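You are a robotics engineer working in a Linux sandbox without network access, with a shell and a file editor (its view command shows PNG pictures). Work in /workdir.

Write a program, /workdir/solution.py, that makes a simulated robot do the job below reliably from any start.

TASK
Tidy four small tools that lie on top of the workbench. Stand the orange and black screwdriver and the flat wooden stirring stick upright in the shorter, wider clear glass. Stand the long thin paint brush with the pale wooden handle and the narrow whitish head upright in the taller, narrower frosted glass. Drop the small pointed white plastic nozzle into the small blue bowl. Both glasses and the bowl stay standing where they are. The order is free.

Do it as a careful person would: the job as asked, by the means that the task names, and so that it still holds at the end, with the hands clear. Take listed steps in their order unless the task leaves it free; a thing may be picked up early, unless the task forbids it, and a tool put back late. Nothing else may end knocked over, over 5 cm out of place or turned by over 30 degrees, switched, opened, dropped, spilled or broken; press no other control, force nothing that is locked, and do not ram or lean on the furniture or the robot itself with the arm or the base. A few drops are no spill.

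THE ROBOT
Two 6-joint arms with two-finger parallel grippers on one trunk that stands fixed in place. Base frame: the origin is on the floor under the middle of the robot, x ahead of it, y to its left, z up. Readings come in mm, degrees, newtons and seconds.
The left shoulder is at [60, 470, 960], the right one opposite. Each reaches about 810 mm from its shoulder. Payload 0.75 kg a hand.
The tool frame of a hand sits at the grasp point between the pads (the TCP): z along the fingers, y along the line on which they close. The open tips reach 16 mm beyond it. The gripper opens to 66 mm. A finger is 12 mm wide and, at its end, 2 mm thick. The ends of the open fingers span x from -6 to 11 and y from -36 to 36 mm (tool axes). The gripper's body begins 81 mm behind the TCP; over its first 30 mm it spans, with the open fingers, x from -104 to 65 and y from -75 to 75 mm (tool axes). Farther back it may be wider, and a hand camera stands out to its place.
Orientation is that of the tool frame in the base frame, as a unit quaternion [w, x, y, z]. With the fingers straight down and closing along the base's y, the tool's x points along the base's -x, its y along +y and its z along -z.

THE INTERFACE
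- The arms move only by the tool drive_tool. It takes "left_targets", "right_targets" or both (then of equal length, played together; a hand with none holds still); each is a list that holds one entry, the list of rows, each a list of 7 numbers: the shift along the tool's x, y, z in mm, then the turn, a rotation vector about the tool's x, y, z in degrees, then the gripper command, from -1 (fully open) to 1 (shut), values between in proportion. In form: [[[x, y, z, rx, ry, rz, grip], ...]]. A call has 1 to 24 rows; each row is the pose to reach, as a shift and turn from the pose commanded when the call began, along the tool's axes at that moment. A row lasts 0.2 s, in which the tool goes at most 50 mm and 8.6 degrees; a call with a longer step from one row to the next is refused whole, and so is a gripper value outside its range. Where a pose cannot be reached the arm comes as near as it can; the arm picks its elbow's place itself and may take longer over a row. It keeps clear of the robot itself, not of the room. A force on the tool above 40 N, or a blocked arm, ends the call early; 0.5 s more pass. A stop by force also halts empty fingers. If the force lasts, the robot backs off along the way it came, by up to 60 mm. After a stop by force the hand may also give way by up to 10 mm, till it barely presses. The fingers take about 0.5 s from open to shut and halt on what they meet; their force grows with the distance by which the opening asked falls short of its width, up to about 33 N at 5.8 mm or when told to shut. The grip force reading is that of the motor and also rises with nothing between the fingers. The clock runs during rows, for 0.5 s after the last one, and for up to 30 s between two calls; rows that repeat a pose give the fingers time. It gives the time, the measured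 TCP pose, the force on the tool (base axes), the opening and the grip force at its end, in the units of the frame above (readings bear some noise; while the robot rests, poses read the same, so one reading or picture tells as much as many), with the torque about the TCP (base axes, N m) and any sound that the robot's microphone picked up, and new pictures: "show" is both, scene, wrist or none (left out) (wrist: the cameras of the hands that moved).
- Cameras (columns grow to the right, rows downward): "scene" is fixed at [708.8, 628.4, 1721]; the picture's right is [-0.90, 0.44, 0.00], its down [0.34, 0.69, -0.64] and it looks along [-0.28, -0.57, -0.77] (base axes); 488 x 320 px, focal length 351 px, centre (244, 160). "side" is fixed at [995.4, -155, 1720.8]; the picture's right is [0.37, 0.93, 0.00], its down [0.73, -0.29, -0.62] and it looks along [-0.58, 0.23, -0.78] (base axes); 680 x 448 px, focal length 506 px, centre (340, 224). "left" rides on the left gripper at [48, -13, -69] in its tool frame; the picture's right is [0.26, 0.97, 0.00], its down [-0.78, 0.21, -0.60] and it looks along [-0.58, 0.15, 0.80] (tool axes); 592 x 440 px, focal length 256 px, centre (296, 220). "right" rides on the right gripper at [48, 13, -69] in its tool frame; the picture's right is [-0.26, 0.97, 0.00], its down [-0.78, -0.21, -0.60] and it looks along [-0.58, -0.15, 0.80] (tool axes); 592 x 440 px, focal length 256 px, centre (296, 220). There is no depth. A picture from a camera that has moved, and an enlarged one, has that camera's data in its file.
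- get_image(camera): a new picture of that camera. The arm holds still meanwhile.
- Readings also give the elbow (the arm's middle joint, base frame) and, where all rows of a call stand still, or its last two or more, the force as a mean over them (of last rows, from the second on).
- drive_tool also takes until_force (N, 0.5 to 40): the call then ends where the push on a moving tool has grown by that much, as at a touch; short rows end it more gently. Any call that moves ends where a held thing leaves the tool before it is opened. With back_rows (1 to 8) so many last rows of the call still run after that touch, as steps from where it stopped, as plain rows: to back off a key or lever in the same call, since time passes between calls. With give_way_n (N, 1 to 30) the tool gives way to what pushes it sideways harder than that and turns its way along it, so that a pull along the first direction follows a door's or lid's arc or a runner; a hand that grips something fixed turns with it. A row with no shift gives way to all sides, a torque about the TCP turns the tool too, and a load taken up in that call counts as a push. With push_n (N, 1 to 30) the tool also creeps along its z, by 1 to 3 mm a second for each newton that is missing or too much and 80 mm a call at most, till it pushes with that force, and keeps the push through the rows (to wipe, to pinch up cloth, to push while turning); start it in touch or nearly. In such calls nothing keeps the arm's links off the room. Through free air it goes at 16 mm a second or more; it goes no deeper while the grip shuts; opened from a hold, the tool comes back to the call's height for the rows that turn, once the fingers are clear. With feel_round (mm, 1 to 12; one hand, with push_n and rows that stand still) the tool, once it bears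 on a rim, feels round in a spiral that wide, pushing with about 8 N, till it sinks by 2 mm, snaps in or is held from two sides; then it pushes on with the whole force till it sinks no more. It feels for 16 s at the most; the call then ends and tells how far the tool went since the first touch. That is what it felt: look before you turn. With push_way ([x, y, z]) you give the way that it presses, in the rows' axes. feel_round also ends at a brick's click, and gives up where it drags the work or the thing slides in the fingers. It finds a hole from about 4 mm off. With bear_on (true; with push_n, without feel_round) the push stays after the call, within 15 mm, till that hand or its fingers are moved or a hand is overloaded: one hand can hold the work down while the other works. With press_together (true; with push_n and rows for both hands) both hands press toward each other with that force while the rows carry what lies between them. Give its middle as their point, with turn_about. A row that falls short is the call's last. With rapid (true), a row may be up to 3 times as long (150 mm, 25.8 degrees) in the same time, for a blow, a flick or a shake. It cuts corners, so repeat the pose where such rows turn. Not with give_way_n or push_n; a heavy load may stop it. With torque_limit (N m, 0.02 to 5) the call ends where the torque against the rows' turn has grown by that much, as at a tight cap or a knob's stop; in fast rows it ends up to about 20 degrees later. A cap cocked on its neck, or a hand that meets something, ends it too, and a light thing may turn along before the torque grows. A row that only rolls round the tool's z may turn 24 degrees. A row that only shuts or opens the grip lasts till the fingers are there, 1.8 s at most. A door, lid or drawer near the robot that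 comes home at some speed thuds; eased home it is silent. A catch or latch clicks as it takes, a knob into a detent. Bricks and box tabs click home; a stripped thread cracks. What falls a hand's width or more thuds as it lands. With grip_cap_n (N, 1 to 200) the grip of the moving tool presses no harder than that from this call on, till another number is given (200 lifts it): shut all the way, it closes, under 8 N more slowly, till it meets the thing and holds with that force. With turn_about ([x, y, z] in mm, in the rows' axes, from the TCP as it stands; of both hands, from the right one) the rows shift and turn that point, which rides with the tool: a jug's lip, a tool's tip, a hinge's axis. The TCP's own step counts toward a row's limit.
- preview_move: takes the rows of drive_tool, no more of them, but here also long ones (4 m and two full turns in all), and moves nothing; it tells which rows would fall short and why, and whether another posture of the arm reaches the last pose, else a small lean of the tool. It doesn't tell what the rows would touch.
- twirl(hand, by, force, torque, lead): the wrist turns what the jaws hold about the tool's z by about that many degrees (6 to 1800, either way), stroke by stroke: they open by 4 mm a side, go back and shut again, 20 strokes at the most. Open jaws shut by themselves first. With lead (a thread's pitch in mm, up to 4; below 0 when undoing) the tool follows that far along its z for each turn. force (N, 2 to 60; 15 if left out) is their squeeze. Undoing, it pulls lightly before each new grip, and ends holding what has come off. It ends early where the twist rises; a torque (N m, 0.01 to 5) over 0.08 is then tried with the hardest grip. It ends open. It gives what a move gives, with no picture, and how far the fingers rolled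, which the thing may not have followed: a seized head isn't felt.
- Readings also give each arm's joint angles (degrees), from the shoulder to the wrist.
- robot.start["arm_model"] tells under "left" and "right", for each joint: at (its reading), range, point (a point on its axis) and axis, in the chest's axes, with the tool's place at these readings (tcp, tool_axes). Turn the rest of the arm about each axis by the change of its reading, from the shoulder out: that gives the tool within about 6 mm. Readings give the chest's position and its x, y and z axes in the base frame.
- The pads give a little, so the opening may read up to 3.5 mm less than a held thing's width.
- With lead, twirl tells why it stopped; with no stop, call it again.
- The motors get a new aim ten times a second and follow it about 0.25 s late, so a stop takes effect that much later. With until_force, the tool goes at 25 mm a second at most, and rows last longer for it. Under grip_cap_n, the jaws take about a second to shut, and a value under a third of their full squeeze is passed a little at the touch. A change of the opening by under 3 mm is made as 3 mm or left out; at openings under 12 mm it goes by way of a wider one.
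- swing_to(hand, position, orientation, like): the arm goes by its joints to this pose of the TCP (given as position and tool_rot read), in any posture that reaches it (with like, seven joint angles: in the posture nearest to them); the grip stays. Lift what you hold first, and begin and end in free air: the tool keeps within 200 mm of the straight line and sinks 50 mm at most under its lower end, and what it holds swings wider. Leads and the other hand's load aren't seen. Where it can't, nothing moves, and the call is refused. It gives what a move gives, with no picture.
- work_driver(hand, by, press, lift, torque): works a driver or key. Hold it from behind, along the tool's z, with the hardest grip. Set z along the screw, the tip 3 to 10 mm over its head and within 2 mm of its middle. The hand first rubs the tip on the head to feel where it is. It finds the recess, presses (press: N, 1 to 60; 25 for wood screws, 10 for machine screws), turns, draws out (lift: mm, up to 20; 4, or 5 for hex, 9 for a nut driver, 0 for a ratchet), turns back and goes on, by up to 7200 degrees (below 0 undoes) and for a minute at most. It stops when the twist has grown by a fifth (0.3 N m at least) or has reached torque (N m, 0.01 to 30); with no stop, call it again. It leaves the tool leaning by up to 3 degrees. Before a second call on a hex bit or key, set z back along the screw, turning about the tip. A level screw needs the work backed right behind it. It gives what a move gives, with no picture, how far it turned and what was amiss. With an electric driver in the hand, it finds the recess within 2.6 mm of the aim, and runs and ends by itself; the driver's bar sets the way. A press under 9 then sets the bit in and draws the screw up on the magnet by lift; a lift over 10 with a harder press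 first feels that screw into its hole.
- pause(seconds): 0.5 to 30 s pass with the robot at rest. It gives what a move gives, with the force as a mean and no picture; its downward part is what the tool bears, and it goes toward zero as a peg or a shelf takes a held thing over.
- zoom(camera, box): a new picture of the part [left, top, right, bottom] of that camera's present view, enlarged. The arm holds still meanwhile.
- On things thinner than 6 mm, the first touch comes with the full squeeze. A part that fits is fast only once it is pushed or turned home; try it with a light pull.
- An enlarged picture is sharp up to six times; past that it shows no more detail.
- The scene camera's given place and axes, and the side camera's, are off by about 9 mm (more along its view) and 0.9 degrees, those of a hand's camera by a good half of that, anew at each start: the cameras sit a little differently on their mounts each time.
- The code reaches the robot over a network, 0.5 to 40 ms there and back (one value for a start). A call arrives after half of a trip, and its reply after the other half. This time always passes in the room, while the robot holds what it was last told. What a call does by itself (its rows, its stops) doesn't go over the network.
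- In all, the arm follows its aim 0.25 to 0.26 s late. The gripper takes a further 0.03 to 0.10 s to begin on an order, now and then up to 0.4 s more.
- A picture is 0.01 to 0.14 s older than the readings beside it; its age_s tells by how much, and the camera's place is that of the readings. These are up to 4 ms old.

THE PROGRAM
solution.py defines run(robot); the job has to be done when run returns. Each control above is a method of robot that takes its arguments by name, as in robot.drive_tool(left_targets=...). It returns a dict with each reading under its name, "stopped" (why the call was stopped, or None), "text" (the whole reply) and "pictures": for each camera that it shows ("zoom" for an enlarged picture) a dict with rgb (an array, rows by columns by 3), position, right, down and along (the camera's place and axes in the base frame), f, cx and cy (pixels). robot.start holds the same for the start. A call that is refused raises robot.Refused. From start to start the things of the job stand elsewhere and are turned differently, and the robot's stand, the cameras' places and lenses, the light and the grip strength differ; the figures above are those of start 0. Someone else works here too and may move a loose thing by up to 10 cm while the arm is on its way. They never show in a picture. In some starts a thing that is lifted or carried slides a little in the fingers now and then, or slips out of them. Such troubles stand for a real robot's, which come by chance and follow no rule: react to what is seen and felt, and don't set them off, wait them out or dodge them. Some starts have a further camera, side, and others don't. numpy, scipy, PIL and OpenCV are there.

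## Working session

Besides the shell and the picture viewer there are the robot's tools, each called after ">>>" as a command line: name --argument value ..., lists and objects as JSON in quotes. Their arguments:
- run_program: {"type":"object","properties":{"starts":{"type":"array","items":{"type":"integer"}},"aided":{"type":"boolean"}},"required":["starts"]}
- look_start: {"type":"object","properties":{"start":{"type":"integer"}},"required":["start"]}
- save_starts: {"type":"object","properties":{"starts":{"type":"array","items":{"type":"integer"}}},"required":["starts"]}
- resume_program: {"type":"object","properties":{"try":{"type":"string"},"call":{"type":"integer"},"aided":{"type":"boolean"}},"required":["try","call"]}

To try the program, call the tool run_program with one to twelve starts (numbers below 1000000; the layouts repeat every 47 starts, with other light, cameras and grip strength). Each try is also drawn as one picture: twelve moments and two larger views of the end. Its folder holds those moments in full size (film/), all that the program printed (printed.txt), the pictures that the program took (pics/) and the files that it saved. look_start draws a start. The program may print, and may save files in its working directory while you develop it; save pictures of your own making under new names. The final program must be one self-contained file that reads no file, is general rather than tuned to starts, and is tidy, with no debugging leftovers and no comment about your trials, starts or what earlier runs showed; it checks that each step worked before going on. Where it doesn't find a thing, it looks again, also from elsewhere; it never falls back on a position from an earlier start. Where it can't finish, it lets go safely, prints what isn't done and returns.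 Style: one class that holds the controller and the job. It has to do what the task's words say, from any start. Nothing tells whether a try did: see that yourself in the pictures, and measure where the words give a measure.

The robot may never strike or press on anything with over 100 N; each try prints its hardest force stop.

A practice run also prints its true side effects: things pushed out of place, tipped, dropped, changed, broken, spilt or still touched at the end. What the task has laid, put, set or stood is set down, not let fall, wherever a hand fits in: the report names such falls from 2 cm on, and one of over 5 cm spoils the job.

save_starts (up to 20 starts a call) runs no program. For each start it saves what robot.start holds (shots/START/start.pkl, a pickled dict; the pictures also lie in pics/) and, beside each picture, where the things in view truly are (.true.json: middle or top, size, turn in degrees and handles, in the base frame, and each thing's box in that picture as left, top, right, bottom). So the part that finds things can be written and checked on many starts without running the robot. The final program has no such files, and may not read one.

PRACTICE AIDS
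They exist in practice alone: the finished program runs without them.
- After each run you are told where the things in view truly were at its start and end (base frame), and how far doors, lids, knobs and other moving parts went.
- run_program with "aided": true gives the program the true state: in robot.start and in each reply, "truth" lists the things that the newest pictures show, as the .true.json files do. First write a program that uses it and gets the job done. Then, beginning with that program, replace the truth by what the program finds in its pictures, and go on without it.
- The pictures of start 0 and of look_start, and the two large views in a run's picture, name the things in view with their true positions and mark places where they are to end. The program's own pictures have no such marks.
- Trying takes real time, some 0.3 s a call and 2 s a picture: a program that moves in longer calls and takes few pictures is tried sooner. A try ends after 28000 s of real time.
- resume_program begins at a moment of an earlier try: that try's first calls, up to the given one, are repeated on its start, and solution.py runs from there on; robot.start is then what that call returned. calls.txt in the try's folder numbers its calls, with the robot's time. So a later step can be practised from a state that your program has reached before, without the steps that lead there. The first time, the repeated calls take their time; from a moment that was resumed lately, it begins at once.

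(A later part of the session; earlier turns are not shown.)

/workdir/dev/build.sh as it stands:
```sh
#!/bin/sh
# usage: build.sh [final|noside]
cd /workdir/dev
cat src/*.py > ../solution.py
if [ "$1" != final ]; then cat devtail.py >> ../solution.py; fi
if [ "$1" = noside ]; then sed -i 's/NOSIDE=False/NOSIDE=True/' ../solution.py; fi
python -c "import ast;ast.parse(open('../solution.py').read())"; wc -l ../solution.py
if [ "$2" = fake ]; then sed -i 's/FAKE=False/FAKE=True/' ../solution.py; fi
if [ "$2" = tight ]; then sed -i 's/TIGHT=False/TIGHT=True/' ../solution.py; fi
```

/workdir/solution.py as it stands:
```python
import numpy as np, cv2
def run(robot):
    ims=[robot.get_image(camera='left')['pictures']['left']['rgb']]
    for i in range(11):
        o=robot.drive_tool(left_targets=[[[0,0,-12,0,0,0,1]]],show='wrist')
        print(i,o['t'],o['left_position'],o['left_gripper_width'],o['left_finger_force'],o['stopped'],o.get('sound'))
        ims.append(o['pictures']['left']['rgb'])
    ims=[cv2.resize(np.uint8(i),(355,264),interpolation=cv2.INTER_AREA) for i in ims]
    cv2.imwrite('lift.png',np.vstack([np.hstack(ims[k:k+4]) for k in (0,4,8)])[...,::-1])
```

>>> resume_program --try "037_start43" --call 152

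```text
start 43: the program ran to its end; ended at 194 s after 12 calls; force stops 0; side effects: none; picture: runs/038_start43/film.png
truly, at the start (base frame, mm): sash brush middle [459.0, 360.0, 922.0], turned -178.0 degrees; frosted glass middle [605.0, 336.0, 938.0], turned -165.0 degrees; cross screwdriver middle [479.0, 180.0, 895.0], turned 161.0 degrees; drinking glass middle [544.0, 78.0, 929.0], turned -94.0 degrees; stirring stick middle [488.0, -4.0, 882.0], turned -178.0 degrees; cartridge nozzle middle [356.0, -128.0, 887.0], turned 178.0 degrees; small bowl middle [659.0, -119.0, 902.0], turned -67.0 degrees; cordless driver bit middle [420.0, 412.0, 908.0], turned to -0.5 degrees (shut 0.0, open 360.0)
truly, at the end (base frame, mm): sash brush middle [459.0, 360.0, 922.0], turned -178.0 degrees; frosted glass middle [605.0, 336.0, 938.0], turned -165.0 degrees; cross screwdriver middle [467.0, 217.0, 888.0], turned 178.0 degrees; drinking glass middle [544.0, 78.0, 929.0], turned -94.0 degrees; stirring stick middle [488.0, -4.0, 882.0], turned -178.0 degrees; cartridge nozzle middle [661.0, -130.0, 889.0], turned -145.0 degrees; small bowl middle [659.0, -119.0, 902.0], turned -67.0 degrees; cordless driver bit middle [420.0, 412.0, 908.0], turned to -0.5 degrees (shut 0.0, open 360.0); cordless driver direction switch middle [546.0, 398.0, 907.0], slid to 0.0 (shut 0.0, open 14.0); cordless driver trigger middle [497.0, 476.0, 909.0], slid to -0.0 (shut 0.0, open 8.0); cordless driver middle [509.0, 485.0, 909.0], turned -170.0 degrees; battery pack A middle [507.0, 593.0, 911.0], turned -170.0 degrees
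truly, parts that move: cordless driver bit turns from 0 (shut) to 360 (open) degrees: -0.5 at the start, -0.5 to -0.5 on the way, -0.5 at the end; cordless driver trigger slides from 0 (shut) to 8 (open) mm: -0 at the start, -0 to -0 on the way, -0 at the end; cordless driver direction switch slides from 0 (shut) to 14 (open) mm: 0 at the start, 0 to 0 on the way, 0 at the end
0 186.8 [411.9, 220.1, 932.0] 0.0 25.6 None None
1 187.6 [407.2, 222.2, 939.2] 0.0 25.6 None None
2 188.3 [403.2, 222.0, 950.0] 0.0 26.1 None None
3 189.1 [399.7, 222.5, 962.2] 0.0 25.3 None None
4 189.8 [394.1, 223.1, 972.8] 0.0 26.3 None None
5 190.5 [389.8, 223.6, 984.1] 0.0 25.5 None None
6 191.3 [385.5, 223.8, 997.0] 0.0 25.8 None None
7 192.0 [381.3, 224.7, 1008.8] 0.0 25.6 None None
8 192.8 [377.6, 226.6, 1018.8] 0.0 25.9 None None
9 193.5 [372.8, 227.9, 1029.3] 0.0 25.4 None None
10 194.3 [368.2, 227.6, 1040.4] 0.0 25.3 None None
```

```bash
cd /workdir; sed -n 153,160p runs/037_start43/calls.txt | tr '\n' ';'; echo; grep -B4 "STOP" runs/037_start43/dev.log | cut -c1-120
```

```text
153 186.0 s zoom;154 187.5 s drive_tool;155 189.2 s drive_tool;156 190.0 s drive_tool;157 191.3 s drive_tool;158 193.7 s drive_tool;159 195.0 s drive_tool;160 196.9 s drive_tool;
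[36 t186 c27]   has_moved screwdriver False 4 q0.69/s2.8 [ 0.3  0.1 -0.2] 3
[37 t188 c27]   grip left 28 -> 28.0 0.1 tcp [413.6 218.6 930.6]
[39 t190 c27]   settle left 1 [ 1.4 -1.8  1.4] [ 0.3  0.5 -0.8] 0.3 F [1.6 0.1 5. ] trim [-0.7  0.4 -0.4  1.1 -0.  -1.1]
[40 t191 c27]   grip left 0 -> 4.9 32.7 tcp [428.1 219.8 897.7]
[41 t194 c27] STOP left width 0.0 finger 25.9 pos [403.6, 218.9, 959.0] F [0.9, 0.1, 0.0] sound None
```

>>> resume_program --try "037_start43" --call 157

```text
start 43: the program ran to its end; ended at 200 s after 12 calls; force stops 0; side effects: screwdriver is still touched; picture: runs/039_start43/film.png
truly, at the start (base frame, mm): sash brush middle [459.0, 360.0, 922.0], turned -178.0 degrees; frosted glass middle [605.0, 336.0, 938.0], turned -165.0 degrees; cross screwdriver middle [479.0, 180.0, 895.0], turned 161.0 degrees; drinking glass middle [544.0, 78.0, 929.0], turned -94.0 degrees; stirring stick middle [488.0, -4.0, 882.0], turned -178.0 degrees; cartridge nozzle middle [356.0, -128.0, 887.0], turned 178.0 degrees; small bowl middle [659.0, -119.0, 902.0], turned -67.0 degrees; cordless driver bit middle [420.0, 412.0, 908.0], turned to -0.5 degrees (shut 0.0, open 360.0)
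truly, at the end (base frame, mm): sash brush middle [457.0, 360.0, 922.0], turned 179.0 degrees; frosted glass middle [605.0, 336.0, 938.0], turned -165.0 degrees; cross screwdriver middle [419.0, 232.0, 992.0], turned 179.0 degrees; drinking glass middle [544.0, 78.0, 929.0], turned -94.0 degrees; stirring stick middle [488.0, -4.0, 882.0], turned -178.0 degrees; cartridge nozzle middle [661.0, -130.0, 889.0], turned -145.0 degrees; small bowl middle [659.0, -119.0, 902.0], turned -67.0 degrees; cordless driver bit middle [420.0, 412.0, 908.0], turned to -0.5 degrees (shut 0.0, open 360.0); cordless driver direction switch middle [546.0, 398.0, 907.0], slid to 0.0 (shut 0.0, open 14.0); cordless driver trigger middle [497.0, 476.0, 909.0], slid to -0.0 (shut 0.0, open 8.0); cordless driver middle [509.0, 485.0, 909.0], turned -170.0 degrees; battery pack A middle [507.0, 593.0, 911.0], turned -170.0 degrees
truly, parts that move: cordless driver bit turns from 0 (shut) to 360 (open) degrees: -0.5 at the start, -0.5 to -0.5 on the way, -0.5 at the end; cordless driver direction switch slides from 0 (shut) to 14 (open) mm: 0 at the start, 0 to 0 on the way, 0 at the end; cordless driver trigger slides from 0 (shut) to 8 (open) mm: -0 at the start, -0 to -0 on the way, -0 at the end
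0 192.1 [425.8, 221.6, 899.6] 5.0 32.7 None None
1 192.8 [420.2, 223.4, 904.6] 5.0 33.1 None None
2 193.6 [414.6, 225.1, 915.0] 5.0 33.0 None None
3 194.3 [409.5, 226.7, 925.3] 5.0 32.6 None None
4 195.1 [405.6, 228.6, 935.9] 5.0 32.9 None None
5 195.8 [401.0, 229.8, 946.5] 5.0 33.2 None None
6 196.6 [397.1, 229.0, 957.8] 5.0 32.5 None None
7 197.3 [392.9, 229.3, 969.5] 5.0 33.1 None None
8 198.1 [388.0, 230.5, 980.1] 5.0 33.0 None None
9 198.9 [383.4, 230.8, 993.3] 5.0 33.1 None None
10 199.6 [380.4, 230.5, 1003.8] 5.0 32.7 None None
```

View /workdir/runs/039_start43/lift.png

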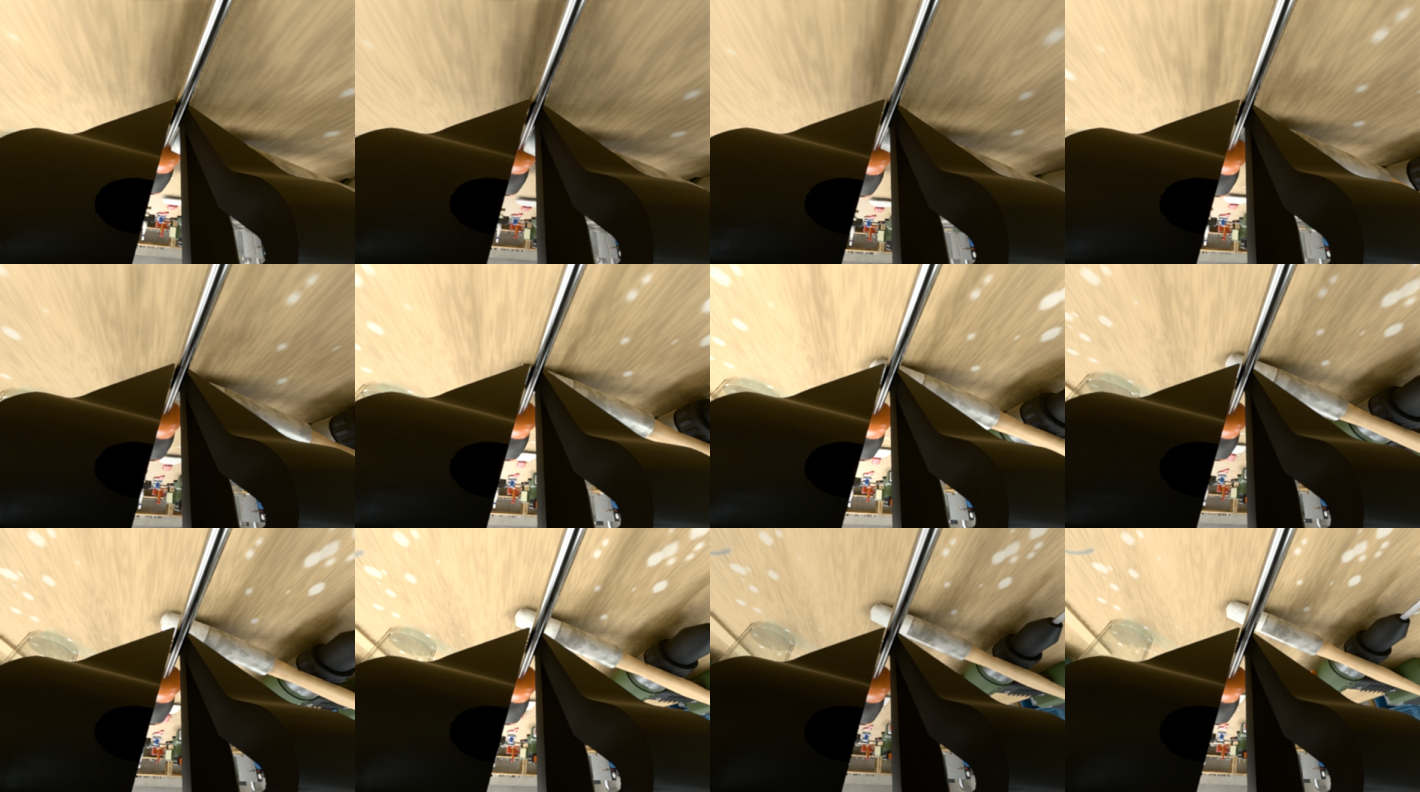

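```bash
cd /workdir/dev; cp -r src src_v10; sh build.sh final; cp ../solution.py final_v10.py; diff final_v9.py final_v10.py; awk 'length>120' ../solution.py | wc -l
```

```text
1755 ../solution.py
490a491,495
> def axis_of(name, frame):
>     """Thirteen points along a thing, from end to end."""
>     return placed(frame, np.outer(np.linspace(0, SHAPES[name].length, 13), UP))
> 
> 
1289,1293c1294,1297
<         """Whether a fit lies on a thing already found, or is better explained by the other glass."""
<         if name in RIVALS and refine(views, SHAPES[RIVALS[name]], fit.frame, STANDING).score > fit.score:
<             return True
<         middle = middle_of(name, fit.frame)
<         if name == "nozzle" and np.any(norm(self.clutter[:, :2] - middle[:2]) < 10):
---
>         """Whether a fit lies along a thing already found, or is better explained by the other glass."""
>         if name in FLOORS:
>             return name in RIVALS and refine(views, SHAPES[RIVALS[name]], fit.frame, STANDING).score > fit.score
>         if name == "nozzle" and np.any(norm(self.clutter[:, :2] - middle_of(name, fit.frame)[:2]) < 10):
1295c1299,1301
<         return any(norm(self.skin_of(other) - middle).min() < 10 for other in self.found & set(HOMES))
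---
>         axis = axis_of(name, fit.frame)
>         touches = [cKDTree(self.skin_of(other)).query(axis)[0] < 10 for other in self.found & set(HOMES)]
>         return any(touch[len(axis) // 2] and touch.mean() > 0.35 for touch in touches)
1304c1310
<         axis = placed(self.things[name], np.outer(np.linspace(0, SHAPES[name].length, 12), UP))
---
>         axis = axis_of(name, self.things[name])
0
```

>>> run_program --starts '[5000,5004,5008,5012,5016,5020,5024,5028,5032,5036,5040,5044]' --aided false

```text
start 5000: the program ran to its end; ended at 368 s after 384 calls; force stops 0; side effects: none; picture: runs/040_start5000/film.png
truly, at the start (base frame, mm): sash brush middle [409.0, 410.0, 922.0], turned -178.0 degrees; frosted glass middle [562.0, 295.0, 938.0], turned -7.0 degrees; cross screwdriver middle [407.0, 244.0, 895.0], turned -24.0 degrees; drinking glass middle [564.0, 184.0, 929.0], turned 79.0 degrees; stirring stick middle [470.0, 40.0, 882.0], turned 0.0 degrees; cartridge nozzle middle [307.0, -46.0, 887.0], turned 120.0 degrees; small bowl middle [481.0, -104.0, 902.0], turned 169.0 degrees; cordless driver bit middle [370.0, 462.0, 908.0], turned to -0.5 degrees (shut 0.0, open 360.0); cordless driver direction switch middle [496.0, 448.0, 907.0], slid to 0.0 (shut 0.0, open 14.0)
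truly, at the end (base frame, mm): sash brush middle [577.0, 307.0, 1027.0], turned 42.0 degrees; frosted glass middle [562.0, 295.0, 938.0], turned -7.0 degrees; cross screwdriver middle [566.0, 184.0, 993.0], turned 176.0 degrees; drinking glass middle [564.0, 184.0, 929.0], turned 79.0 degrees; stirring stick middle [532.0, 178.0, 1032.0], turned 10.0 degrees; cartridge nozzle middle [486.0, -111.0, 892.0], turned -80.0 degrees; small bowl middle [481.0, -104.0, 902.0], turned 169.0 degrees; cordless driver bit middle [370.0, 462.0, 908.0], turned to -0.5 degrees (shut 0.0, open 360.0); cordless driver trigger middle [447.0, 526.0, 909.0], slid to -0.0 (shut 0.0, open 8.0); cordless driver middle [459.0, 535.0, 909.0], turned -170.0 degrees; cordless driver direction switch middle [496.0, 448.0, 907.0], slid to 0.0 (shut 0.0, open 14.0); battery pack A middle [457.0, 643.0, 911.0], turned -170.0 degrees; battery pack A latch middle [497.0, 653.0, 911.0], turned to 0.0 degrees (shut 0.0, open 60.0)
truly, parts that move: cordless driver bit turns from 0 (shut) to 360 (open) degrees: -0.5 at the start, -0.5 to -0.5 on the way, -0.5 at the end; cordless driver direction switch slides from 0 (shut) to 14 (open) mm: 0 at the start, 0 to 0 on the way, 0 at the end; cordless driver trigger slides from 0 (shut) to 8 (open) mm: -0 at the start, -0 to -0 on the way, -0 at the end; battery pack A latch turns from 0 (shut) to 60 (open) degrees: 0 at the start, 0 to 0 on the way, 0 at the end; heat gun switch slides from 0 (shut) to 14 (open) mm: 0 at the start, 0 to 0 on the way, 0 at the end
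the nozzle has been moved
the nozzle is in the bowl
the screwdriver is in the clear glass
the stick is in the clear glass
the brush is in the frosted glass

start 5004: the program ran to its end; ended at 376 s after 381 calls; force stops 0; side effects: none; picture: runs/040_start5004/film.png
truly, at the start (base frame, mm): sash brush middle [461.0, 293.0, 927.0], turned -155.0 degrees; frosted glass middle [685.0, 231.0, 938.0], turned 15.0 degrees; cross screwdriver middle [480.0, 224.0, 895.0], turned -58.0 degrees; drinking glass middle [603.0, 22.0, 929.0], turned -116.0 degrees; stirring stick middle [520.0, -60.0, 882.0], turned 0.0 degrees; cartridge nozzle middle [413.0, -152.0, 887.0], turned -143.0 degrees; small bowl middle [632.0, -194.0, 902.0], turned 90.0 degrees; cordless driver bit middle [420.0, 362.0, 908.0], turned to -0.5 degrees (shut 0.0, open 360.0); cordless driver direction switch middle [546.0, 348.0, 907.0], slid to 0.0 (shut 0.0, open 14.0); cordless driver trigger middle [497.0, 426.0, 909.0], slid to -0.0 (shut 0.0, open 8.0); cordless driver middle [510.0, 434.0, 909.0], turned -170.0 degrees
truly, at the end (base frame, mm): sash brush middle [666.0, 235.0, 1027.0], turned 164.0 degrees; frosted glass middle [685.0, 231.0, 938.0], turned 15.0 degrees; cross screwdriver middle [606.0, 24.0, 993.0], turned -179.0 degrees; drinking glass middle [603.0, 22.0, 929.0], turned -116.0 degrees; stirring stick middle [584.0, -11.0, 1030.0], turned 58.0 degrees; cartridge nozzle middle [644.0, -204.0, 888.0], turned -133.0 degrees; small bowl middle [632.0, -194.0, 902.0], turned 90.0 degrees; cordless driver bit middle [420.0, 362.0, 908.0], turned to -0.5 degrees (shut 0.0, open 360.0); cordless driver trigger middle [497.0, 426.0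, 909.0], slid to -0.0 (shut 0.0, open 8.0); battery pack A middle [507.0, 543.0, 911.0], turned -170.0 degrees; cordless driver middle [510.0, 434.0, 909.0], turned -170.0 degrees; battery pack A latch middle [548.0, 553.0, 911.0], turned to 0.0 degrees (shut 0.0, open 60.0); cordless driver direction switch middle [546.0, 348.0, 907.0], slid to 0.0 (shut 0.0, open 14.0)
truly, parts that move: cordless driver bit turns from 0 (shut) to 360 (open) degrees: -0.5 at the start, -0.5 to -0.5 on the way, -0.5 at the end; cordless driver direction switch slides from 0 (shut) to 14 (open) mm: 0 at the start, 0 to 0 on the way, 0 at the end; cordless driver trigger slides from 0 (shut) to 8 (open) mm: -0 at the start, -0 to -0 on the way, -0 at the end; battery pack A latch turns from 0 (shut) to 60 (open) degrees: 0 at the start, 0 to 0 on the way, 0 at the end; heat gun switch slides from 0 (shut) to 14 (open) mm: 0 at the start, 0 to 0 on the way, 0 at the end
the nozzle has been moved
the nozzle is in the bowl
the screwdriver is in the clear glass
the stick is in the clear glass
the brush is in the frosted glass

start 5008: the program ran to its end; ended at 385 s after 368 calls; force stops 0; side effects: none; picture: runs/040_start5008/film.png
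truly, at the start (base frame, mm): sash brush middle [409.0, 360.0, 922.0], turned -178.0 degrees; frosted glass middle [607.0, 266.0, 938.0], turned -149.0 degrees; cross screwdriver middle [465.0, 253.0, 895.0], turned -80.0 degrees; drinking glass middle [401.0, 60.0, 929.0], turned -108.0 degrees; stirring stick middle [470.0, -10.0, 882.0], turned 0.0 degrees; cartridge nozzle middle [398.0, -129.0, 887.0], turned -132.0 degrees; small bowl middle [554.0, -138.0, 902.0], turned -49.0 degrees; cordless driver bit middle [370.0, 412.0, 908.0], turned to -0.5 degrees (shut 0.0, open 360.0); cordless driver direction switch middle [496.0, 398.0, 907.0], slid to 0.0 (shut 0.0, open 14.0); cordless driver trigger middle [447.0, 476.0, 909.0], slid to -0.0 (shut 0.0, open 8.0); cordless driver middle [459.0, 485.0, 909.0], turned -170.0 degrees
truly, at the end (base frame, mm): sash brush middle [623.0, 278.0, 1027.0], turned 105.0 degrees; frosted glass middle [607.0, 266.0, 938.0], turned -149.0 degrees; cross screwdriver middle [406.0, 79.0, 992.0], turned 98.0 degrees; drinking glass middle [401.0, 60.0, 929.0], turned -108.0 degrees; stirring stick middle [368.0, 79.0, 1030.0], turned -30.0 degrees; cartridge nozzle middle [543.0, -144.0, 893.0], turned -104.0 degrees; small bowl middle [554.0, -138.0, 902.0], turned -49.0 degrees; cordless driver bit middle [370.0, 412.0, 908.0], turned to -0.5 degrees (shut 0.0, open 360.0); cordless driver trigger middle [447.0, 476.0, 909.0], slid to -0.0 (shut 0.0, open 8.0); cordless driver middle [459.0, 485.0, 909.0], turned -170.0 degrees; battery pack A middle [457.0, 593.0, 911.0], turned -170.0 degrees; cordless driver direction switch middle [496.0, 398.0, 907.0], slid to 0.0 (shut 0.0, open 14.0); battery pack A latch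 middle [497.0, 603.0, 911.0], turned to 0.0 degrees (shut 0.0, open 60.0)
truly, parts that move: cordless driver bit turns from 0 (shut) to 360 (open) degrees: -0.5 at the start, -0.5 to -0.5 on the way, -0.5 at the end; cordless driver direction switch slides from 0 (shut) to 14 (open) mm: 0 at the start, 0 to 0 on the way, 0 at the end; cordless driver trigger slides from 0 (shut) to 8 (open) mm: -0 at the start, -0 to -0 on the way, -0 at the end; battery pack A latch turns from 0 (shut) to 60 (open) degrees: 0 at the start, 0 to 0 on the way, 0 at the end; heat gun switch slides from 0 (shut) to 14 (open) mm: 0 at the start, 0 to 0 on the way, 0 at the end
the left hand was stopped: stopped in row 6 (left hand): the held thing left the tool; the commanded pose is now the measured one
the nozzle is in the bowl
the screwdriver is in the clear glass
the stick is in the clear glass
the brush is in the frosted glass

start 5012: the program ran to its end; ended at 429 s after 453 calls; force stops 0; side effects: none; picture: runs/040_start5012/film.png
truly, at the start (base frame, mm): sash brush middle [459.0, 310.0, 922.0], turned -178.0 degrees; frosted glass middle [609.0, 269.0, 938.0], turned 25.0 degrees; cross screwdriver middle [454.0, 94.0, 895.0], turned 0.0 degrees; drinking glass middle [495.0, 27.0, 929.0], turned -89.0 degrees; stirring stick middle [520.0, -60.0, 882.0], turned 0.0 degrees; cartridge nozzle middle [462.0, -163.0, 887.0], turned 4.0 degrees; small bowl middle [637.0, -194.0, 902.0], turned 22.0 degrees; cordless driver bit middle [420.0, 362.0, 908.0], turned to -0.5 degrees (shut 0.0, open 360.0)
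truly, at the end (base frame, mm): sash brush middle [600.0, 252.0, 1027.0], turned 108.0 degrees; frosted glass middle [609.0, 269.0, 938.0], turned 25.0 degrees; cross screwdriver middle [496.0, 26.0, 993.0], turned -150.0 degrees; drinking glass middle [495.0, 27.0, 929.0], turned -89.0 degrees; stirring stick middle [463.0, 4.0, 1029.0], turned 38.0 degrees; cartridge nozzle middle [644.0, -204.0, 889.0], turned -134.0 degrees; small bowl middle [637.0, -194.0, 902.0], turned 22.0 degrees; cordless driver bit middle [420.0, 362.0, 908.0], turned to -0.5 degrees (shut 0.0, open 360.0); cordless driver trigger middle [497.0, 426.0, 909.0], slid to -0.0 (shut 0.0, open 8.0); battery pack A middle [507.0, 543.0, 911.0], turned -170.0 degrees; cordless driver middle [509.0, 435.0, 909.0], turned -170.0 degrees; battery pack A latch middle [547.0, 553.0, 911.0], turned to 0.0 degrees (shut 0.0, open 60.0); cordless driver direction switch middle [546.0, 348.0, 907.0], slid to 0.0 (shut 0.0, open 14.0)
truly, parts that move: cordless driver bit turns from 0 (shut) to 360 (open) degrees: -0.5 at the start, -0.5 to -0.5 on the way, -0.5 at the end; cordless driver trigger slides from 0 (shut) to 8 (open) mm: -0 at the start, -0 to -0 on the way, -0 at the end; battery pack A latch turns from 0 (shut) to 60 (open) degrees: 0 at the start, 0 to 0 on the way, 0 at the end; cordless driver direction switch slides from 0 (shut) to 14 (open) mm: 0 at the start, 0 to 0 on the way, 0 at the end; heat gun switch slides from 0 (shut) to 14 (open) mm: 0 at the start, 0 to 0 on the way, 0 at the end
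the nozzle has been moved
the left hand was stopped: stopped in row 6 (left hand): the held thing left the tool; the commanded pose is now the measured one
the nozzle is in the bowl
the screwdriver is in the clear glass
the stick is in the clear glass
the brush is in the frosted glass

start 5016: the program ran to its end; ended at 401 s after 406 calls; force stops 0; side effects: none; picture: runs/040_start5016/film.png
truly, at the start (base frame, mm): sash brush middle [359.0, 360.0, 922.0], turned -178.0 degrees; frosted glass middle [535.0, 281.0, 938.0], turned 104.0 degrees; cross screwdriver middle [434.0, 184.0, 895.0], turned 171.0 degrees; drinking glass middle [379.0, 59.0, 929.0], turned 178.0 degrees; stirring stick middle [420.0, -10.0, 882.0], turned 0.0 degrees; cartridge nozzle middle [302.0, -66.0, 887.0], turned 51.0 degrees; small bowl middle [576.0, -112.0, 902.0], turned 15.0 degrees; cordless driver bit middle [320.0, 412.0, 908.0], turned to -0.5 degrees (shut 0.0, open 360.0); cordless driver direction switch middle [446.0, 398.0, 907.0], slid to 0.0 (shut 0.0, open 14.0); cordless driver trigger middle [397.0, 476.0, 909.0], slid to -0.0 (shut 0.0, open 8.0); cordless driver middle [409.0, 485.0, 909.0], turned -170.0 degrees
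truly, at the end (base frame, mm): sash brush middle [554.0, 286.0, 1027.0], turned 114.0 degrees; frosted glass middle [535.0, 281.0, 938.0], turned 104.0 degrees; cross screwdriver middle [380.0, 59.0, 993.0], turned -177.0 degrees; drinking glass middle [379.0, 59.0, 929.0], turned 178.0 degrees; stirring stick middle [343.0, 70.0, 1029.0], turned -17.0 degrees; cartridge nozzle middle [564.0, -113.0, 891.0], turned -113.0 degrees; small bowl middle [576.0, -112.0, 902.0], turned 15.0 degrees; cordless driver bit middle [320.0, 412.0, 908.0], turned to -0.5 degrees (shut 0.0, open 360.0); cordless driver trigger middle [397.0, 476.0, 909.0], slid to -0.0 (shut 0.0, open 8.0); cordless driver middle [409.0, 485.0, 909.0], turned -170.0 degrees; battery pack A middle [407.0, 593.0, 911.0], turned -170.0 degrees; cordless driver direction switch middle [446.0, 398.0, 907.0], slid to 0.0 (shut 0.0, open 14.0); battery pack A latch middle [447.0, 603.0, 911.0], turned to 0.0 degrees (shut 0.0, open 60.0)
truly, parts that move: cordless driver bit turns from 0 (shut) to 360 (open) degrees: -0.5 at the start, -0.5 to -0.5 on the way, -0.5 at the end; cordless driver direction switch slides from 0 (shut) to 14 (open) mm: 0 at the start, 0 to 0 on the way, 0 at the end; cordless driver trigger slides from 0 (shut) to 8 (open) mm: -0 at the start, -0 to -0 on the way, -0 at the end; battery pack A latch turns from 0 (shut) to 60 (open) degrees: 0 at the start, 0 to 0 on the way, 0 at the end; heat gun switch slides from 0 (shut) to 14 (open) mm: 0 at the start, 0 to 0 on the way, 0 at the end
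the left hand was stopped: stopped in row 9 (left hand): the held thing left the tool; the commanded pose is now the measured one
the nozzle is in the bowl
the screwdriver is in the clear glass
the stick is in the clear glass
the brush is in the frosted glass

start 5020: the program ran to its end; ended at 368 s after 390 calls; force stops 0; side effects: none; picture: runs/040_start5020/film.png
truly, at the start (base frame, mm): sash brush middle [409.0, 410.0, 922.0], turned -178.0 degrees; frosted glass middle [543.0, 372.0, 938.0], turned -163.0 degrees; cross screwdriver middle [349.0, 182.0, 895.0], turned -153.0 degrees; drinking glass middle [534.0, 111.0, 929.0], turned -99.0 degrees; stirring stick middle [470.0, 40.0, 882.0], turned 0.0 degrees; cartridge nozzle middle [410.0, -88.0, 887.0], turned -80.0 degrees; small bowl middle [591.0, -64.0, 902.0], turned 84.0 degrees; cordless driver bit middle [370.0, 462.0, 908.0], turned to -0.5 degrees (shut 0.0, open 360.0); cordless driver direction switch middle [496.0, 448.0, 907.0], slid to 0.0 (shut 0.0, open 14.0); cordless driver trigger middle [447.0, 526.0, 909.0], slid to -0.0 (shut 0.0, open 8.0); cordless driver middle [459.0, 535.0, 909.0], turned -170.0 degrees
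truly, at the end (base frame, mm): sash brush middle [560.0, 383.0, 1027.0], turned 128.0 degrees; frosted glass middle [543.0, 372.0, 938.0], turned -163.0 degrees; cross screwdriver middle [536.0, 110.0, 993.0], turned -171.0 degrees; drinking glass middle [534.0, 111.0, 929.0], turned -99.0 degrees; stirring stick middle [495.0, 113.0, 1029.0], turned -2.0 degrees; cartridge nozzle middle [593.0, -71.0, 891.0], turned -82.0 degrees; small bowl middle [591.0, -64.0, 902.0], turned 84.0 degrees; cordless driver bit middle [370.0, 462.0, 908.0], turned to -0.5 degrees (shut 0.0, open 360.0); cordless driver trigger middle [447.0, 526.0, 909.0], slid to -0.0 (shut 0.0, open 8.0); cordless driver middle [459.0, 535.0, 909.0], turned -170.0 degrees; cordless driver direction switch middle [496.0, 448.0, 907.0], slid to 0.0 (shut 0.0, open 14.0); battery pack A middle [457.0, 643.0, 911.0], turned -170.0 degrees; battery pack A latch middle [497.0, 653.0, 911.0], turned to 0.0 degrees (shut 0.0, open 60.0)
truly, parts that move: cordless driver bit turns from 0 (shut) to 360 (open) degrees: -0.5 at the start, -0.5 to -0.5 on the way, -0.5 at the end; cordless driver direction switch slides from 0 (shut) to 14 (open) mm: 0 at the start, 0 to 0 on the way, 0 at the end; cordless driver trigger slides from 0 (shut) to 8 (open) mm: -0 at the start, -0 to -0 on the way, -0 at the end; battery pack A latch turns from 0 (shut) to 60 (open) degrees: 0 at the start, 0 to 0 on the way, 0 at the end; heat gun switch slides from 0 (shut) to 14 (open) mm: 0 at the start, 0 to 0 on the way, 0 at the end
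the stick has been moved
the nozzle is in the bowl
the screwdriver is in the clear glass
the stick is in the clear glass
the brush is in the frosted glass

start 5024: the program ran to its end; ended at 347 s after 365 calls; force stops 0; side effects: none; picture: runs/040_start5024/film.png
truly, at the start (base frame, mm): sash brush middle [459.0, 410.0, 922.0], turned -178.0 degrees; frosted glass middle [611.0, 328.0, 938.0], turned -113.0 degrees; cross screwdriver middle [442.0, 246.0, 895.0], turned -61.0 degrees; drinking glass middle [571.0, 148.0, 929.0], turned 90.0 degrees; stirring stick middle [509.0, 45.0, 882.0], turned -3.0 degrees; cartridge nozzle middle [421.0, -86.0, 887.0], turned -176.0 degrees; small bowl middle [693.0, -82.0, 902.0], turned 2.0 degrees; cordless driver bit middle [420.0, 462.0, 908.0], turned to -0.5 degrees (shut 0.0, open 360.0); cordless driver direction switch middle [546.0, 448.0, 907.0], slid to 0.0 (shut 0.0, open 14.0)
truly, at the end (base frame, mm): sash brush middle [595.0, 338.0, 1028.0], turned 116.0 degrees; frosted glass middle [611.0, 328.0, 938.0], turned -113.0 degrees; cross screwdriver middle [572.0, 149.0, 993.0], turned -172.0 degrees; drinking glass middle [571.0, 148.0, 929.0], turned 90.0 degrees; stirring stick middle [532.0, 142.0, 1029.0], turned 10.0 degrees; cartridge nozzle middle [693.0, -74.0, 892.0], turned -164.0 degrees; small bowl middle [693.0, -82.0, 902.0], turned 2.0 degrees; cordless driver bit middle [420.0, 462.0, 908.0], turned to -0.5 degrees (shut 0.0, open 360.0); cordless driver trigger middle [497.0, 526.0, 909.0], slid to -0.0 (shut 0.0, open 8.0); cordless driver middle [509.0, 535.0, 909.0], turned -170.0 degrees; cordless driver direction switch middle [546.0, 448.0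, 907.0], slid to 0.0 (shut 0.0, open 14.0); battery pack A middle [507.0, 643.0, 911.0], turned -170.0 degrees; battery pack A latch middle [547.0, 653.0, 911.0], turned to 0.0 degrees (shut 0.0, open 60.0)
truly, parts that move: cordless driver bit turns from 0 (shut) to 360 (open) degrees: -0.5 at the start, -0.5 to -0.5 on the way, -0.5 at the end; cordless driver direction switch slides from 0 (shut) to 14 (open) mm: 0 at the start, 0 to 0 on the way, 0 at the end; cordless driver trigger slides from 0 (shut) to 8 (open) mm: -0 at the start, -0 to -0 on the way, -0 at the end; battery pack A latch turns from 0 (shut) to 60 (open) degrees: 0 at the start, 0 to 0 on the way, 0 at the end; heat gun switch slides from 0 (shut) to 14 (open) mm: 0 at the start, 0 to 0 on the way, 0 at the end
the nozzle is in the bowl
the screwdriver is in the clear glass
the stick is in the clear glass
the brush is in the frosted glass

start 5028: the program ran to its end; ended at 349 s after 365 calls; force stops 0; side effects: none; picture: runs/040_start5028/film.png
truly, at the start (base frame, mm): sash brush middle [409.0, 410.0, 922.0], turned -178.0 degrees; frosted glass middle [632.0, 371.0, 938.0], turned 29.0 degrees; cross screwdriver middle [497.0, 314.0, 895.0], turned 100.0 degrees; drinking glass middle [404.0, 169.0, 929.0], turned -88.0 degrees; stirring stick middle [470.0, 40.0, 882.0], turned 0.0 degrees; cartridge nozzle middle [361.0, -69.0, 887.0], turned 18.0 degrees; small bowl middle [621.0, -72.0, 902.0], turned -13.0 degrees; cordless driver bit middle [370.0, 462.0, 908.0], turned to -0.5 degrees (shut 0.0, open 360.0); cordless driver direction switch middle [496.0, 448.0, 907.0], slid to 0.0 (shut 0.0, open 14.0); cordless driver trigger middle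 [447.0, 526.0, 909.0], slid to -0.0 (shut 0.0, open 8.0); cordless driver middle [459.0, 535.0, 909.0], turned -170.0 degrees
truly, at the end (base frame, mm): sash brush middle [634.0, 352.0, 1028.0], turned 33.0 degrees; frosted glass middle [632.0, 371.0, 938.0], turned 29.0 degrees; cross screwdriver middle [406.0, 169.0, 993.0], turned -172.0 degrees; drinking glass middle [404.0, 169.0, 929.0], turned -88.0 degrees; stirring stick middle [364.0, 171.0, 1029.0], turned -2.0 degrees; cartridge nozzle middle [611.0, -73.0, 889.0], turned -142.0 degrees; small bowl middle [621.0, -72.0, 902.0], turned -13.0 degrees; cordless driver bit middle [370.0, 462.0, 908.0], turned to -0.5 degrees (shut 0.0, open 360.0); cordless driver trigger middle [447.0, 526.0, 909.0], slid to -0.0 (shut 0.0, open 8.0); cordless driver middle [459.0, 535.0, 909.0], turned -170.0 degrees; cordless driver direction switch middle [496.0, 448.0, 907.0], slid to 0.0 (shut 0.0, open 14.0); battery pack A middle [457.0, 643.0, 911.0], turned -170.0 degrees; battery pack A latch middle [497.0, 653.0, 911.0], turned to 0.0 degrees (shut 0.0, open 60.0)
truly, parts that move: cordless driver bit turns from 0 (shut) to 360 (open) degrees: -0.5 at the start, -0.5 to -0.5 on the way, -0.5 at the end; cordless driver direction switch slides from 0 (shut) to 14 (open) mm: 0 at the start, 0 to 0 on the way, 0 at the end; cordless driver trigger slides from 0 (shut) to 8 (open) mm: -0 at the start, -0 to -0 on the way, -0 at the end; battery pack A latch turns from 0 (shut) to 60 (open) degrees: 0 at the start, 0 to 0 on the way, 0 at the end; heat gun switch slides from 0 (shut) to 14 (open) mm: 0 at the start, 0 to 0 on the way, 0 at the end
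the nozzle is in the bowl
the screwdriver is in the clear glass
the stick is in the clear glass
the brush is in the frosted glass

start 5032: the program ran to its end; ended at 369 s after 388 calls; force stops 0; side effects: none; picture: runs/040_start5032/film.png
truly, at the start (base frame, mm): sash brush middle [460.0, 310.0, 922.0], turned -178.0 degrees; frosted glass middle [648.0, 188.0, 938.0], turned -114.0 degrees; cross screwdriver middle [403.0, 77.0, 895.0], turned 78.0 degrees; drinking glass middle [608.0, 16.0, 929.0], turned 26.0 degrees; stirring stick middle [553.0, -68.0, 882.0], turned -4.0 degrees; cartridge nozzle middle [471.0, -175.0, 887.0], turned 0.0 degrees; small bowl middle [639.0, -188.0, 902.0], turned 91.0 degrees; cordless driver bit middle [420.0, 362.0, 908.0], turned to -0.5 degrees (shut 0.0, open 360.0)
truly, at the end (base frame, mm): sash brush middle [630.0, 193.0, 1028.0], turned 100.0 degrees; frosted glass middle [648.0, 188.0, 938.0], turned -114.0 degrees; cross screwdriver middle [610.0, 17.0, 993.0], turned 166.0 degrees; drinking glass middle [608.0, 16.0, 929.0], turned 26.0 degrees; stirring stick middle [578.0, -5.0, 1030.0], turned 32.0 degrees; cartridge nozzle middle [627.0, -173.0, 888.0], turned -144.0 degrees; small bowl middle [639.0, -188.0, 902.0], turned 91.0 degrees; cordless driver bit middle [420.0, 362.0, 908.0], turned to -0.5 degrees (shut 0.0, open 360.0); cordless driver trigger middle [497.0, 426.0, 909.0], slid to -0.0 (shut 0.0, open 8.0); battery pack A middle [507.0, 543.0, 911.0], turned -170.0 degrees; cordless driver middle [510.0, 434.0, 909.0], turned -170.0 degrees; battery pack A latch middle [548.0, 553.0, 911.0], turned to 0.0 degrees (shut 0.0, open 60.0); cordless driver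 direction switch middle [546.0, 348.0, 907.0], slid to 0.0 (shut 0.0, open 14.0)
truly, parts that move: cordless driver bit turns from 0 (shut) to 360 (open) degrees: -0.5 at the start, -0.5 to -0.5 on the way, -0.5 at the end; cordless driver trigger slides from 0 (shut) to 8 (open) mm: -0 at the start, -0 to -0 on the way, -0 at the end; battery pack A latch turns from 0 (shut) to 60 (open) degrees: 0 at the start, 0 to 0 on the way, 0 at the end; cordless driver direction switch slides from 0 (shut) to 14 (open) mm: 0 at the start, 0 to 0 on the way, 0 at the end; heat gun switch slides from 0 (shut) to 14 (open) mm: 0 at the start, 0 to 0 on the way, 0 at the end
the nozzle is in the bowl
the screwdriver is in the clear glass
the stick is in the clear glass
the brush is in the frosted glass

start 5036: the program ran to its end; ended at 354 s after 366 calls; force stops 0; side effects: none; picture: runs/040_start5036/film.png
truly, at the start (base frame, mm): sash brush middle [409.0, 360.0, 922.0], turned -178.0 degrees; frosted glass middle [628.0, 295.0, 938.0], turned -47.0 degrees; cross screwdriver middle [363.0, 178.0, 895.0], turned -49.0 degrees; drinking glass middle [588.0, 158.0, 929.0], turned -77.0 degrees; stirring stick middle [500.0, -32.0, 882.0], turned -175.0 degrees; cartridge nozzle middle [346.0, -144.0, 887.0], turned 0.0 degrees; small bowl middle [505.0, -162.0, 902.0], turned 59.0 degrees; cordless driver bit middle [370.0, 412.0, 908.0], turned to -0.5 degrees (shut 0.0, open 360.0); cordless driver direction switch middle [496.0, 398.0, 907.0], slid to 0.0 (shut 0.0, open 14.0); cordless driver trigger middle [447.0, 476.0, 909.0], slid to -0.0 (shut 0.0, open 8.0); cordless driver middle [459.0, 485.0, 909.0], turned -170.0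 degrees
truly, at the end (base frame, mm): sash brush middle [615.0, 310.0, 1027.0], turned 35.0 degrees; frosted glass middle [628.0, 295.0, 938.0], turned -47.0 degrees; cross screwdriver middle [589.0, 156.0, 993.0], turned -170.0 degrees; drinking glass middle [588.0, 158.0, 929.0], turned -77.0 degrees; stirring stick middle [551.0, 166.0, 1029.0], turned 167.0 degrees; cartridge nozzle middle [513.0, -172.0, 889.0], turned -105.0 degrees; small bowl middle [505.0, -162.0, 902.0], turned 59.0 degrees; cordless driver bit middle [370.0, 412.0, 908.0], turned to -0.5 degrees (shut 0.0, open 360.0); cordless driver trigger middle [447.0, 476.0, 909.0], slid to -0.0 (shut 0.0, open 8.0); cordless driver middle [459.0, 485.0, 909.0], turned -170.0 degrees; battery pack A middle [457.0, 593.0, 911.0], turned -170.0 degrees; cordless driver direction switch middle [496.0, 398.0, 907.0], slid to 0.0 (shut 0.0, open 14.0); battery pack A latch middle [497.0, 603.0, 911.0], turned to 0.0 degrees (shut 0.0, open 60.0)
truly, parts that move: cordless driver bit turns from 0 (shut) to 360 (open) degrees: -0.5 at the start, -0.5 to -0.5 on the way, -0.5 at the end; cordless driver direction switch slides from 0 (shut) to 14 (open) mm: 0 at the start, 0 to 0 on the way, 0 at the end; cordless driver trigger slides from 0 (shut) to 8 (open) mm: -0 at the start, -0 to -0 on the way, -0 at the end; battery pack A latch turns from 0 (shut) to 60 (open) degrees: 0 at the start, 0 to 0 on the way, 0 at the end; heat gun switch slides from 0 (shut) to 14 (open) mm: 0 at the start, 0 to 0 on the way, 0 at the end
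the nozzle is in the bowl
the screwdriver is in the clear glass
the stick is in the clear glass
the brush is in the frosted glass

start 5040: the program ran to its end; ended at 347 s after 384 calls; force stops 0; side effects: none; picture: runs/040_start5040/film.png
truly, at the start (base frame, mm): sash brush middle [459.0, 310.0, 922.0], turned -178.0 degrees; frosted glass middle [524.0, 272.0, 938.0], turned 169.0 degrees; cross screwdriver middle [470.0, 118.0, 895.0], turned 164.0 degrees; drinking glass middle [475.0, 14.0, 929.0], turned 163.0 degrees; stirring stick middle [520.0, -60.0, 882.0], turned 0.0 degrees; cartridge nozzle middle [385.0, -139.0, 887.0], turned 137.0 degrees; small bowl middle [721.0, -174.0, 902.0], turned 62.0 degrees; cordless driver bit middle [420.0, 362.0, 908.0], turned to -0.5 degrees (shut 0.0, open 360.0)
truly, at the end (base frame, mm): sash brush middle [528.0, 291.0, 1027.0], turned 20.0 degrees; frosted glass middle [524.0, 272.0, 938.0], turned 169.0 degrees; cross screwdriver middle [475.0, 16.0, 993.0], turned 174.0 degrees; drinking glass middle [475.0, 14.0, 929.0], turned 163.0 degrees; stirring stick middle [452.0, -10.0, 1031.0], turned 46.0 degrees; cartridge nozzle middle [713.0, -163.0, 893.0], turned 171.0 degrees; small bowl middle [721.0, -174.0, 902.0], turned 62.0 degrees; cordless driver bit middle [420.0, 362.0, 908.0], turned to -0.5 degrees (shut 0.0, open 360.0); cordless driver trigger middle [497.0, 426.0, 909.0], slid to -0.0 (shut 0.0, open 8.0); battery pack A middle [507.0, 543.0, 911.0], turned -170.0 degrees; cordless driver middle [509.0, 435.0, 909.0], turned -170.0 degrees; battery pack A latch middle [547.0, 553.0, 911.0], turned to 0.0 degrees (shut 0.0, open 60.0); cordless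 driver direction switch middle [546.0, 348.0, 907.0], slid to 0.0 (shut 0.0, open 14.0)
truly, parts that move: cordless driver bit turns from 0 (shut) to 360 (open) degrees: -0.5 at the start, -0.5 to -0.5 on the way, -0.5 at the end; cordless driver trigger slides from 0 (shut) to 8 (open) mm: -0 at the start, -0 to -0 on the way, -0 at the end; battery pack A latch turns from 0 (shut) to 60 (open) degrees: 0 at the start, 0 to 0 on the way, 0 at the end; cordless driver direction switch slides from 0 (shut) to 14 (open) mm: 0 at the start, 0 to 0 on the way, 0 at the end; heat gun switch slides from 0 (shut) to 14 (open) mm: 0 at the start, 0 to 0 on the way, 0 at the end
the nozzle is in the bowl
the screwdriver is in the clear glass
the stick is in the clear glass
the brush is in the frosted glass

start 5044: the program ran to its end; ended at 406 s after 443 calls; force stops 0; side effects: none; picture: runs/040_start5044/film.png
truly, at the start (base frame, mm): sash brush middle [459.0, 310.0, 922.0], turned -178.0 degrees; frosted glass middle [571.0, 283.0, 938.0], turned 31.0 degrees; cross screwdriver middle [389.0, 143.0, 895.0], turned 87.0 degrees; drinking glass middle [642.0, 49.0, 929.0], turned 141.0 degrees; stirring stick middle [453.0, -45.0, 882.0], turned 174.0 degrees; cartridge nozzle middle [462.0, -108.0, 887.0], turned 169.0 degrees; small bowl middle [624.0, -201.0, 902.0], turned 108.0 degrees; cordless driver bit middle [420.0, 362.0, 908.0], turned to -0.5 degrees (shut 0.0, open 360.0)
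truly, at the end (base frame, mm): sash brush middle [553.0, 289.0, 1028.0], turned 119.0 degrees; frosted glass middle [571.0, 283.0, 938.0], turned 31.0 degrees; cross screwdriver middle [644.0, 49.0, 993.0], turned 161.0 degrees; drinking glass middle [642.0, 49.0, 929.0], turned 141.0 degrees; stirring stick middle [606.0, 66.0, 1029.0], turned 156.0 degrees; cartridge nozzle middle [616.0, -205.0, 892.0], turned -126.0 degrees; small bowl middle [624.0, -201.0, 902.0], turned 108.0 degrees; cordless driver bit middle [420.0, 362.0, 908.0], turned to -0.5 degrees (shut 0.0, open 360.0); cordless driver trigger middle [497.0, 426.0, 909.0], slid to -0.0 (shut 0.0, open 8.0); battery pack A middle [507.0, 543.0, 911.0], turned -170.0 degrees; cordless driver middle [509.0, 435.0, 909.0], turned -170.0 degrees; battery pack A latch middle [547.0, 553.0, 911.0], turned to 0.0 degrees (shut 0.0, open 60.0); cordless driver direction switch middle [546.0, 348.0, 907.0], slid to 0.0 (shut 0.0, open 14.0)
truly, parts that move: cordless driver bit turns from 0 (shut) to 360 (open) degrees: -0.5 at the start, -0.5 to -0.5 on the way, -0.5 at the end; cordless driver trigger slides from 0 (shut) to 8 (open) mm: -0 at the start, -0 to -0 on the way, -0 at the end; battery pack A latch turns from 0 (shut) to 60 (open) degrees: 0 at the start, 0 to 0 on the way, 0 at the end; cordless driver direction switch slides from 0 (shut) to 14 (open) mm: 0 at the start, 0 to 0 on the way, 0 at the end; heat gun switch slides from 0 (shut) to 14 (open) mm: 0 at the start, 0 to 0 on the way, 0 at the end
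the nozzle has been moved
the nozzle is in the bowl
the screwdriver is in the clear glass
the stick is in the clear glass
the brush is in the frosted glass
```

```bash
cd /workdir; cmp solution.py dev/final_v10.py && cmp solution.py runs/040_start5044/solution.py && echo "solution.py is the tested file"; python - <<'E'
import cv2,glob,numpy as np
ims=[]
for s in range(5000,5045,4):
    im=cv2.imread(sorted(glob.glob(f'runs/040_start{s}/film/*.png'))[-1]); im=cv2.resize(im,(427,280),interpolation=cv2.INTER_AREA)
    cv2.putText(im,str(s),(8,24),0,0.8,(0,255,255),2); ims.append(im)
cv2.imwrite('dev/b.png',np.vstack([np.hstack(ims[i:i+3]) for i in (0,3,6,9)]))
E
```

```text
solution.py is the tested file
```

View /workdir/dev/b.png

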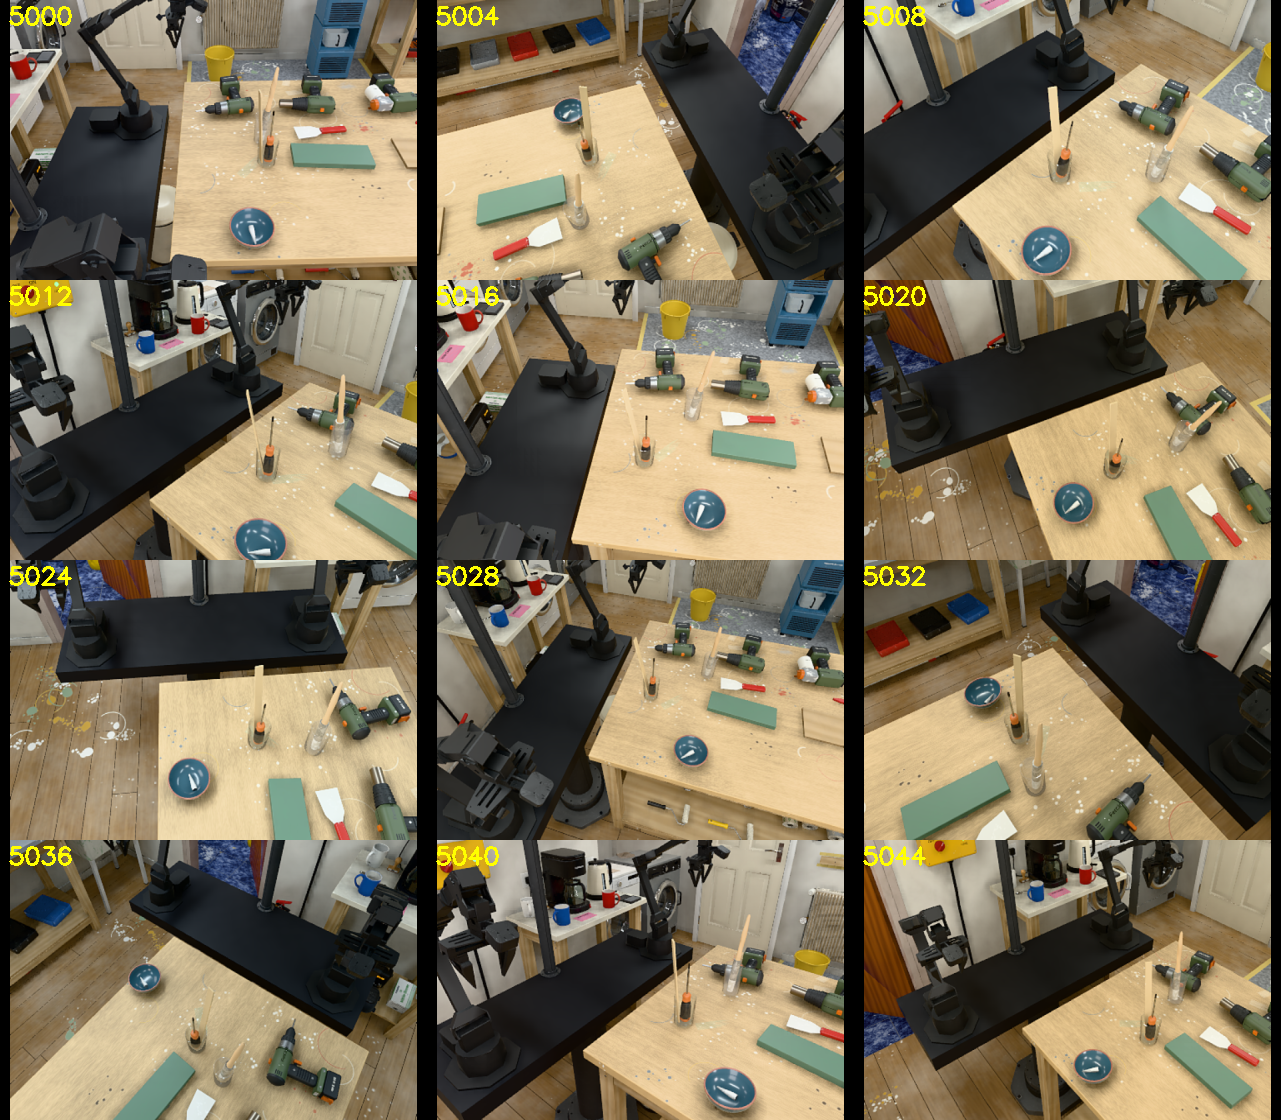

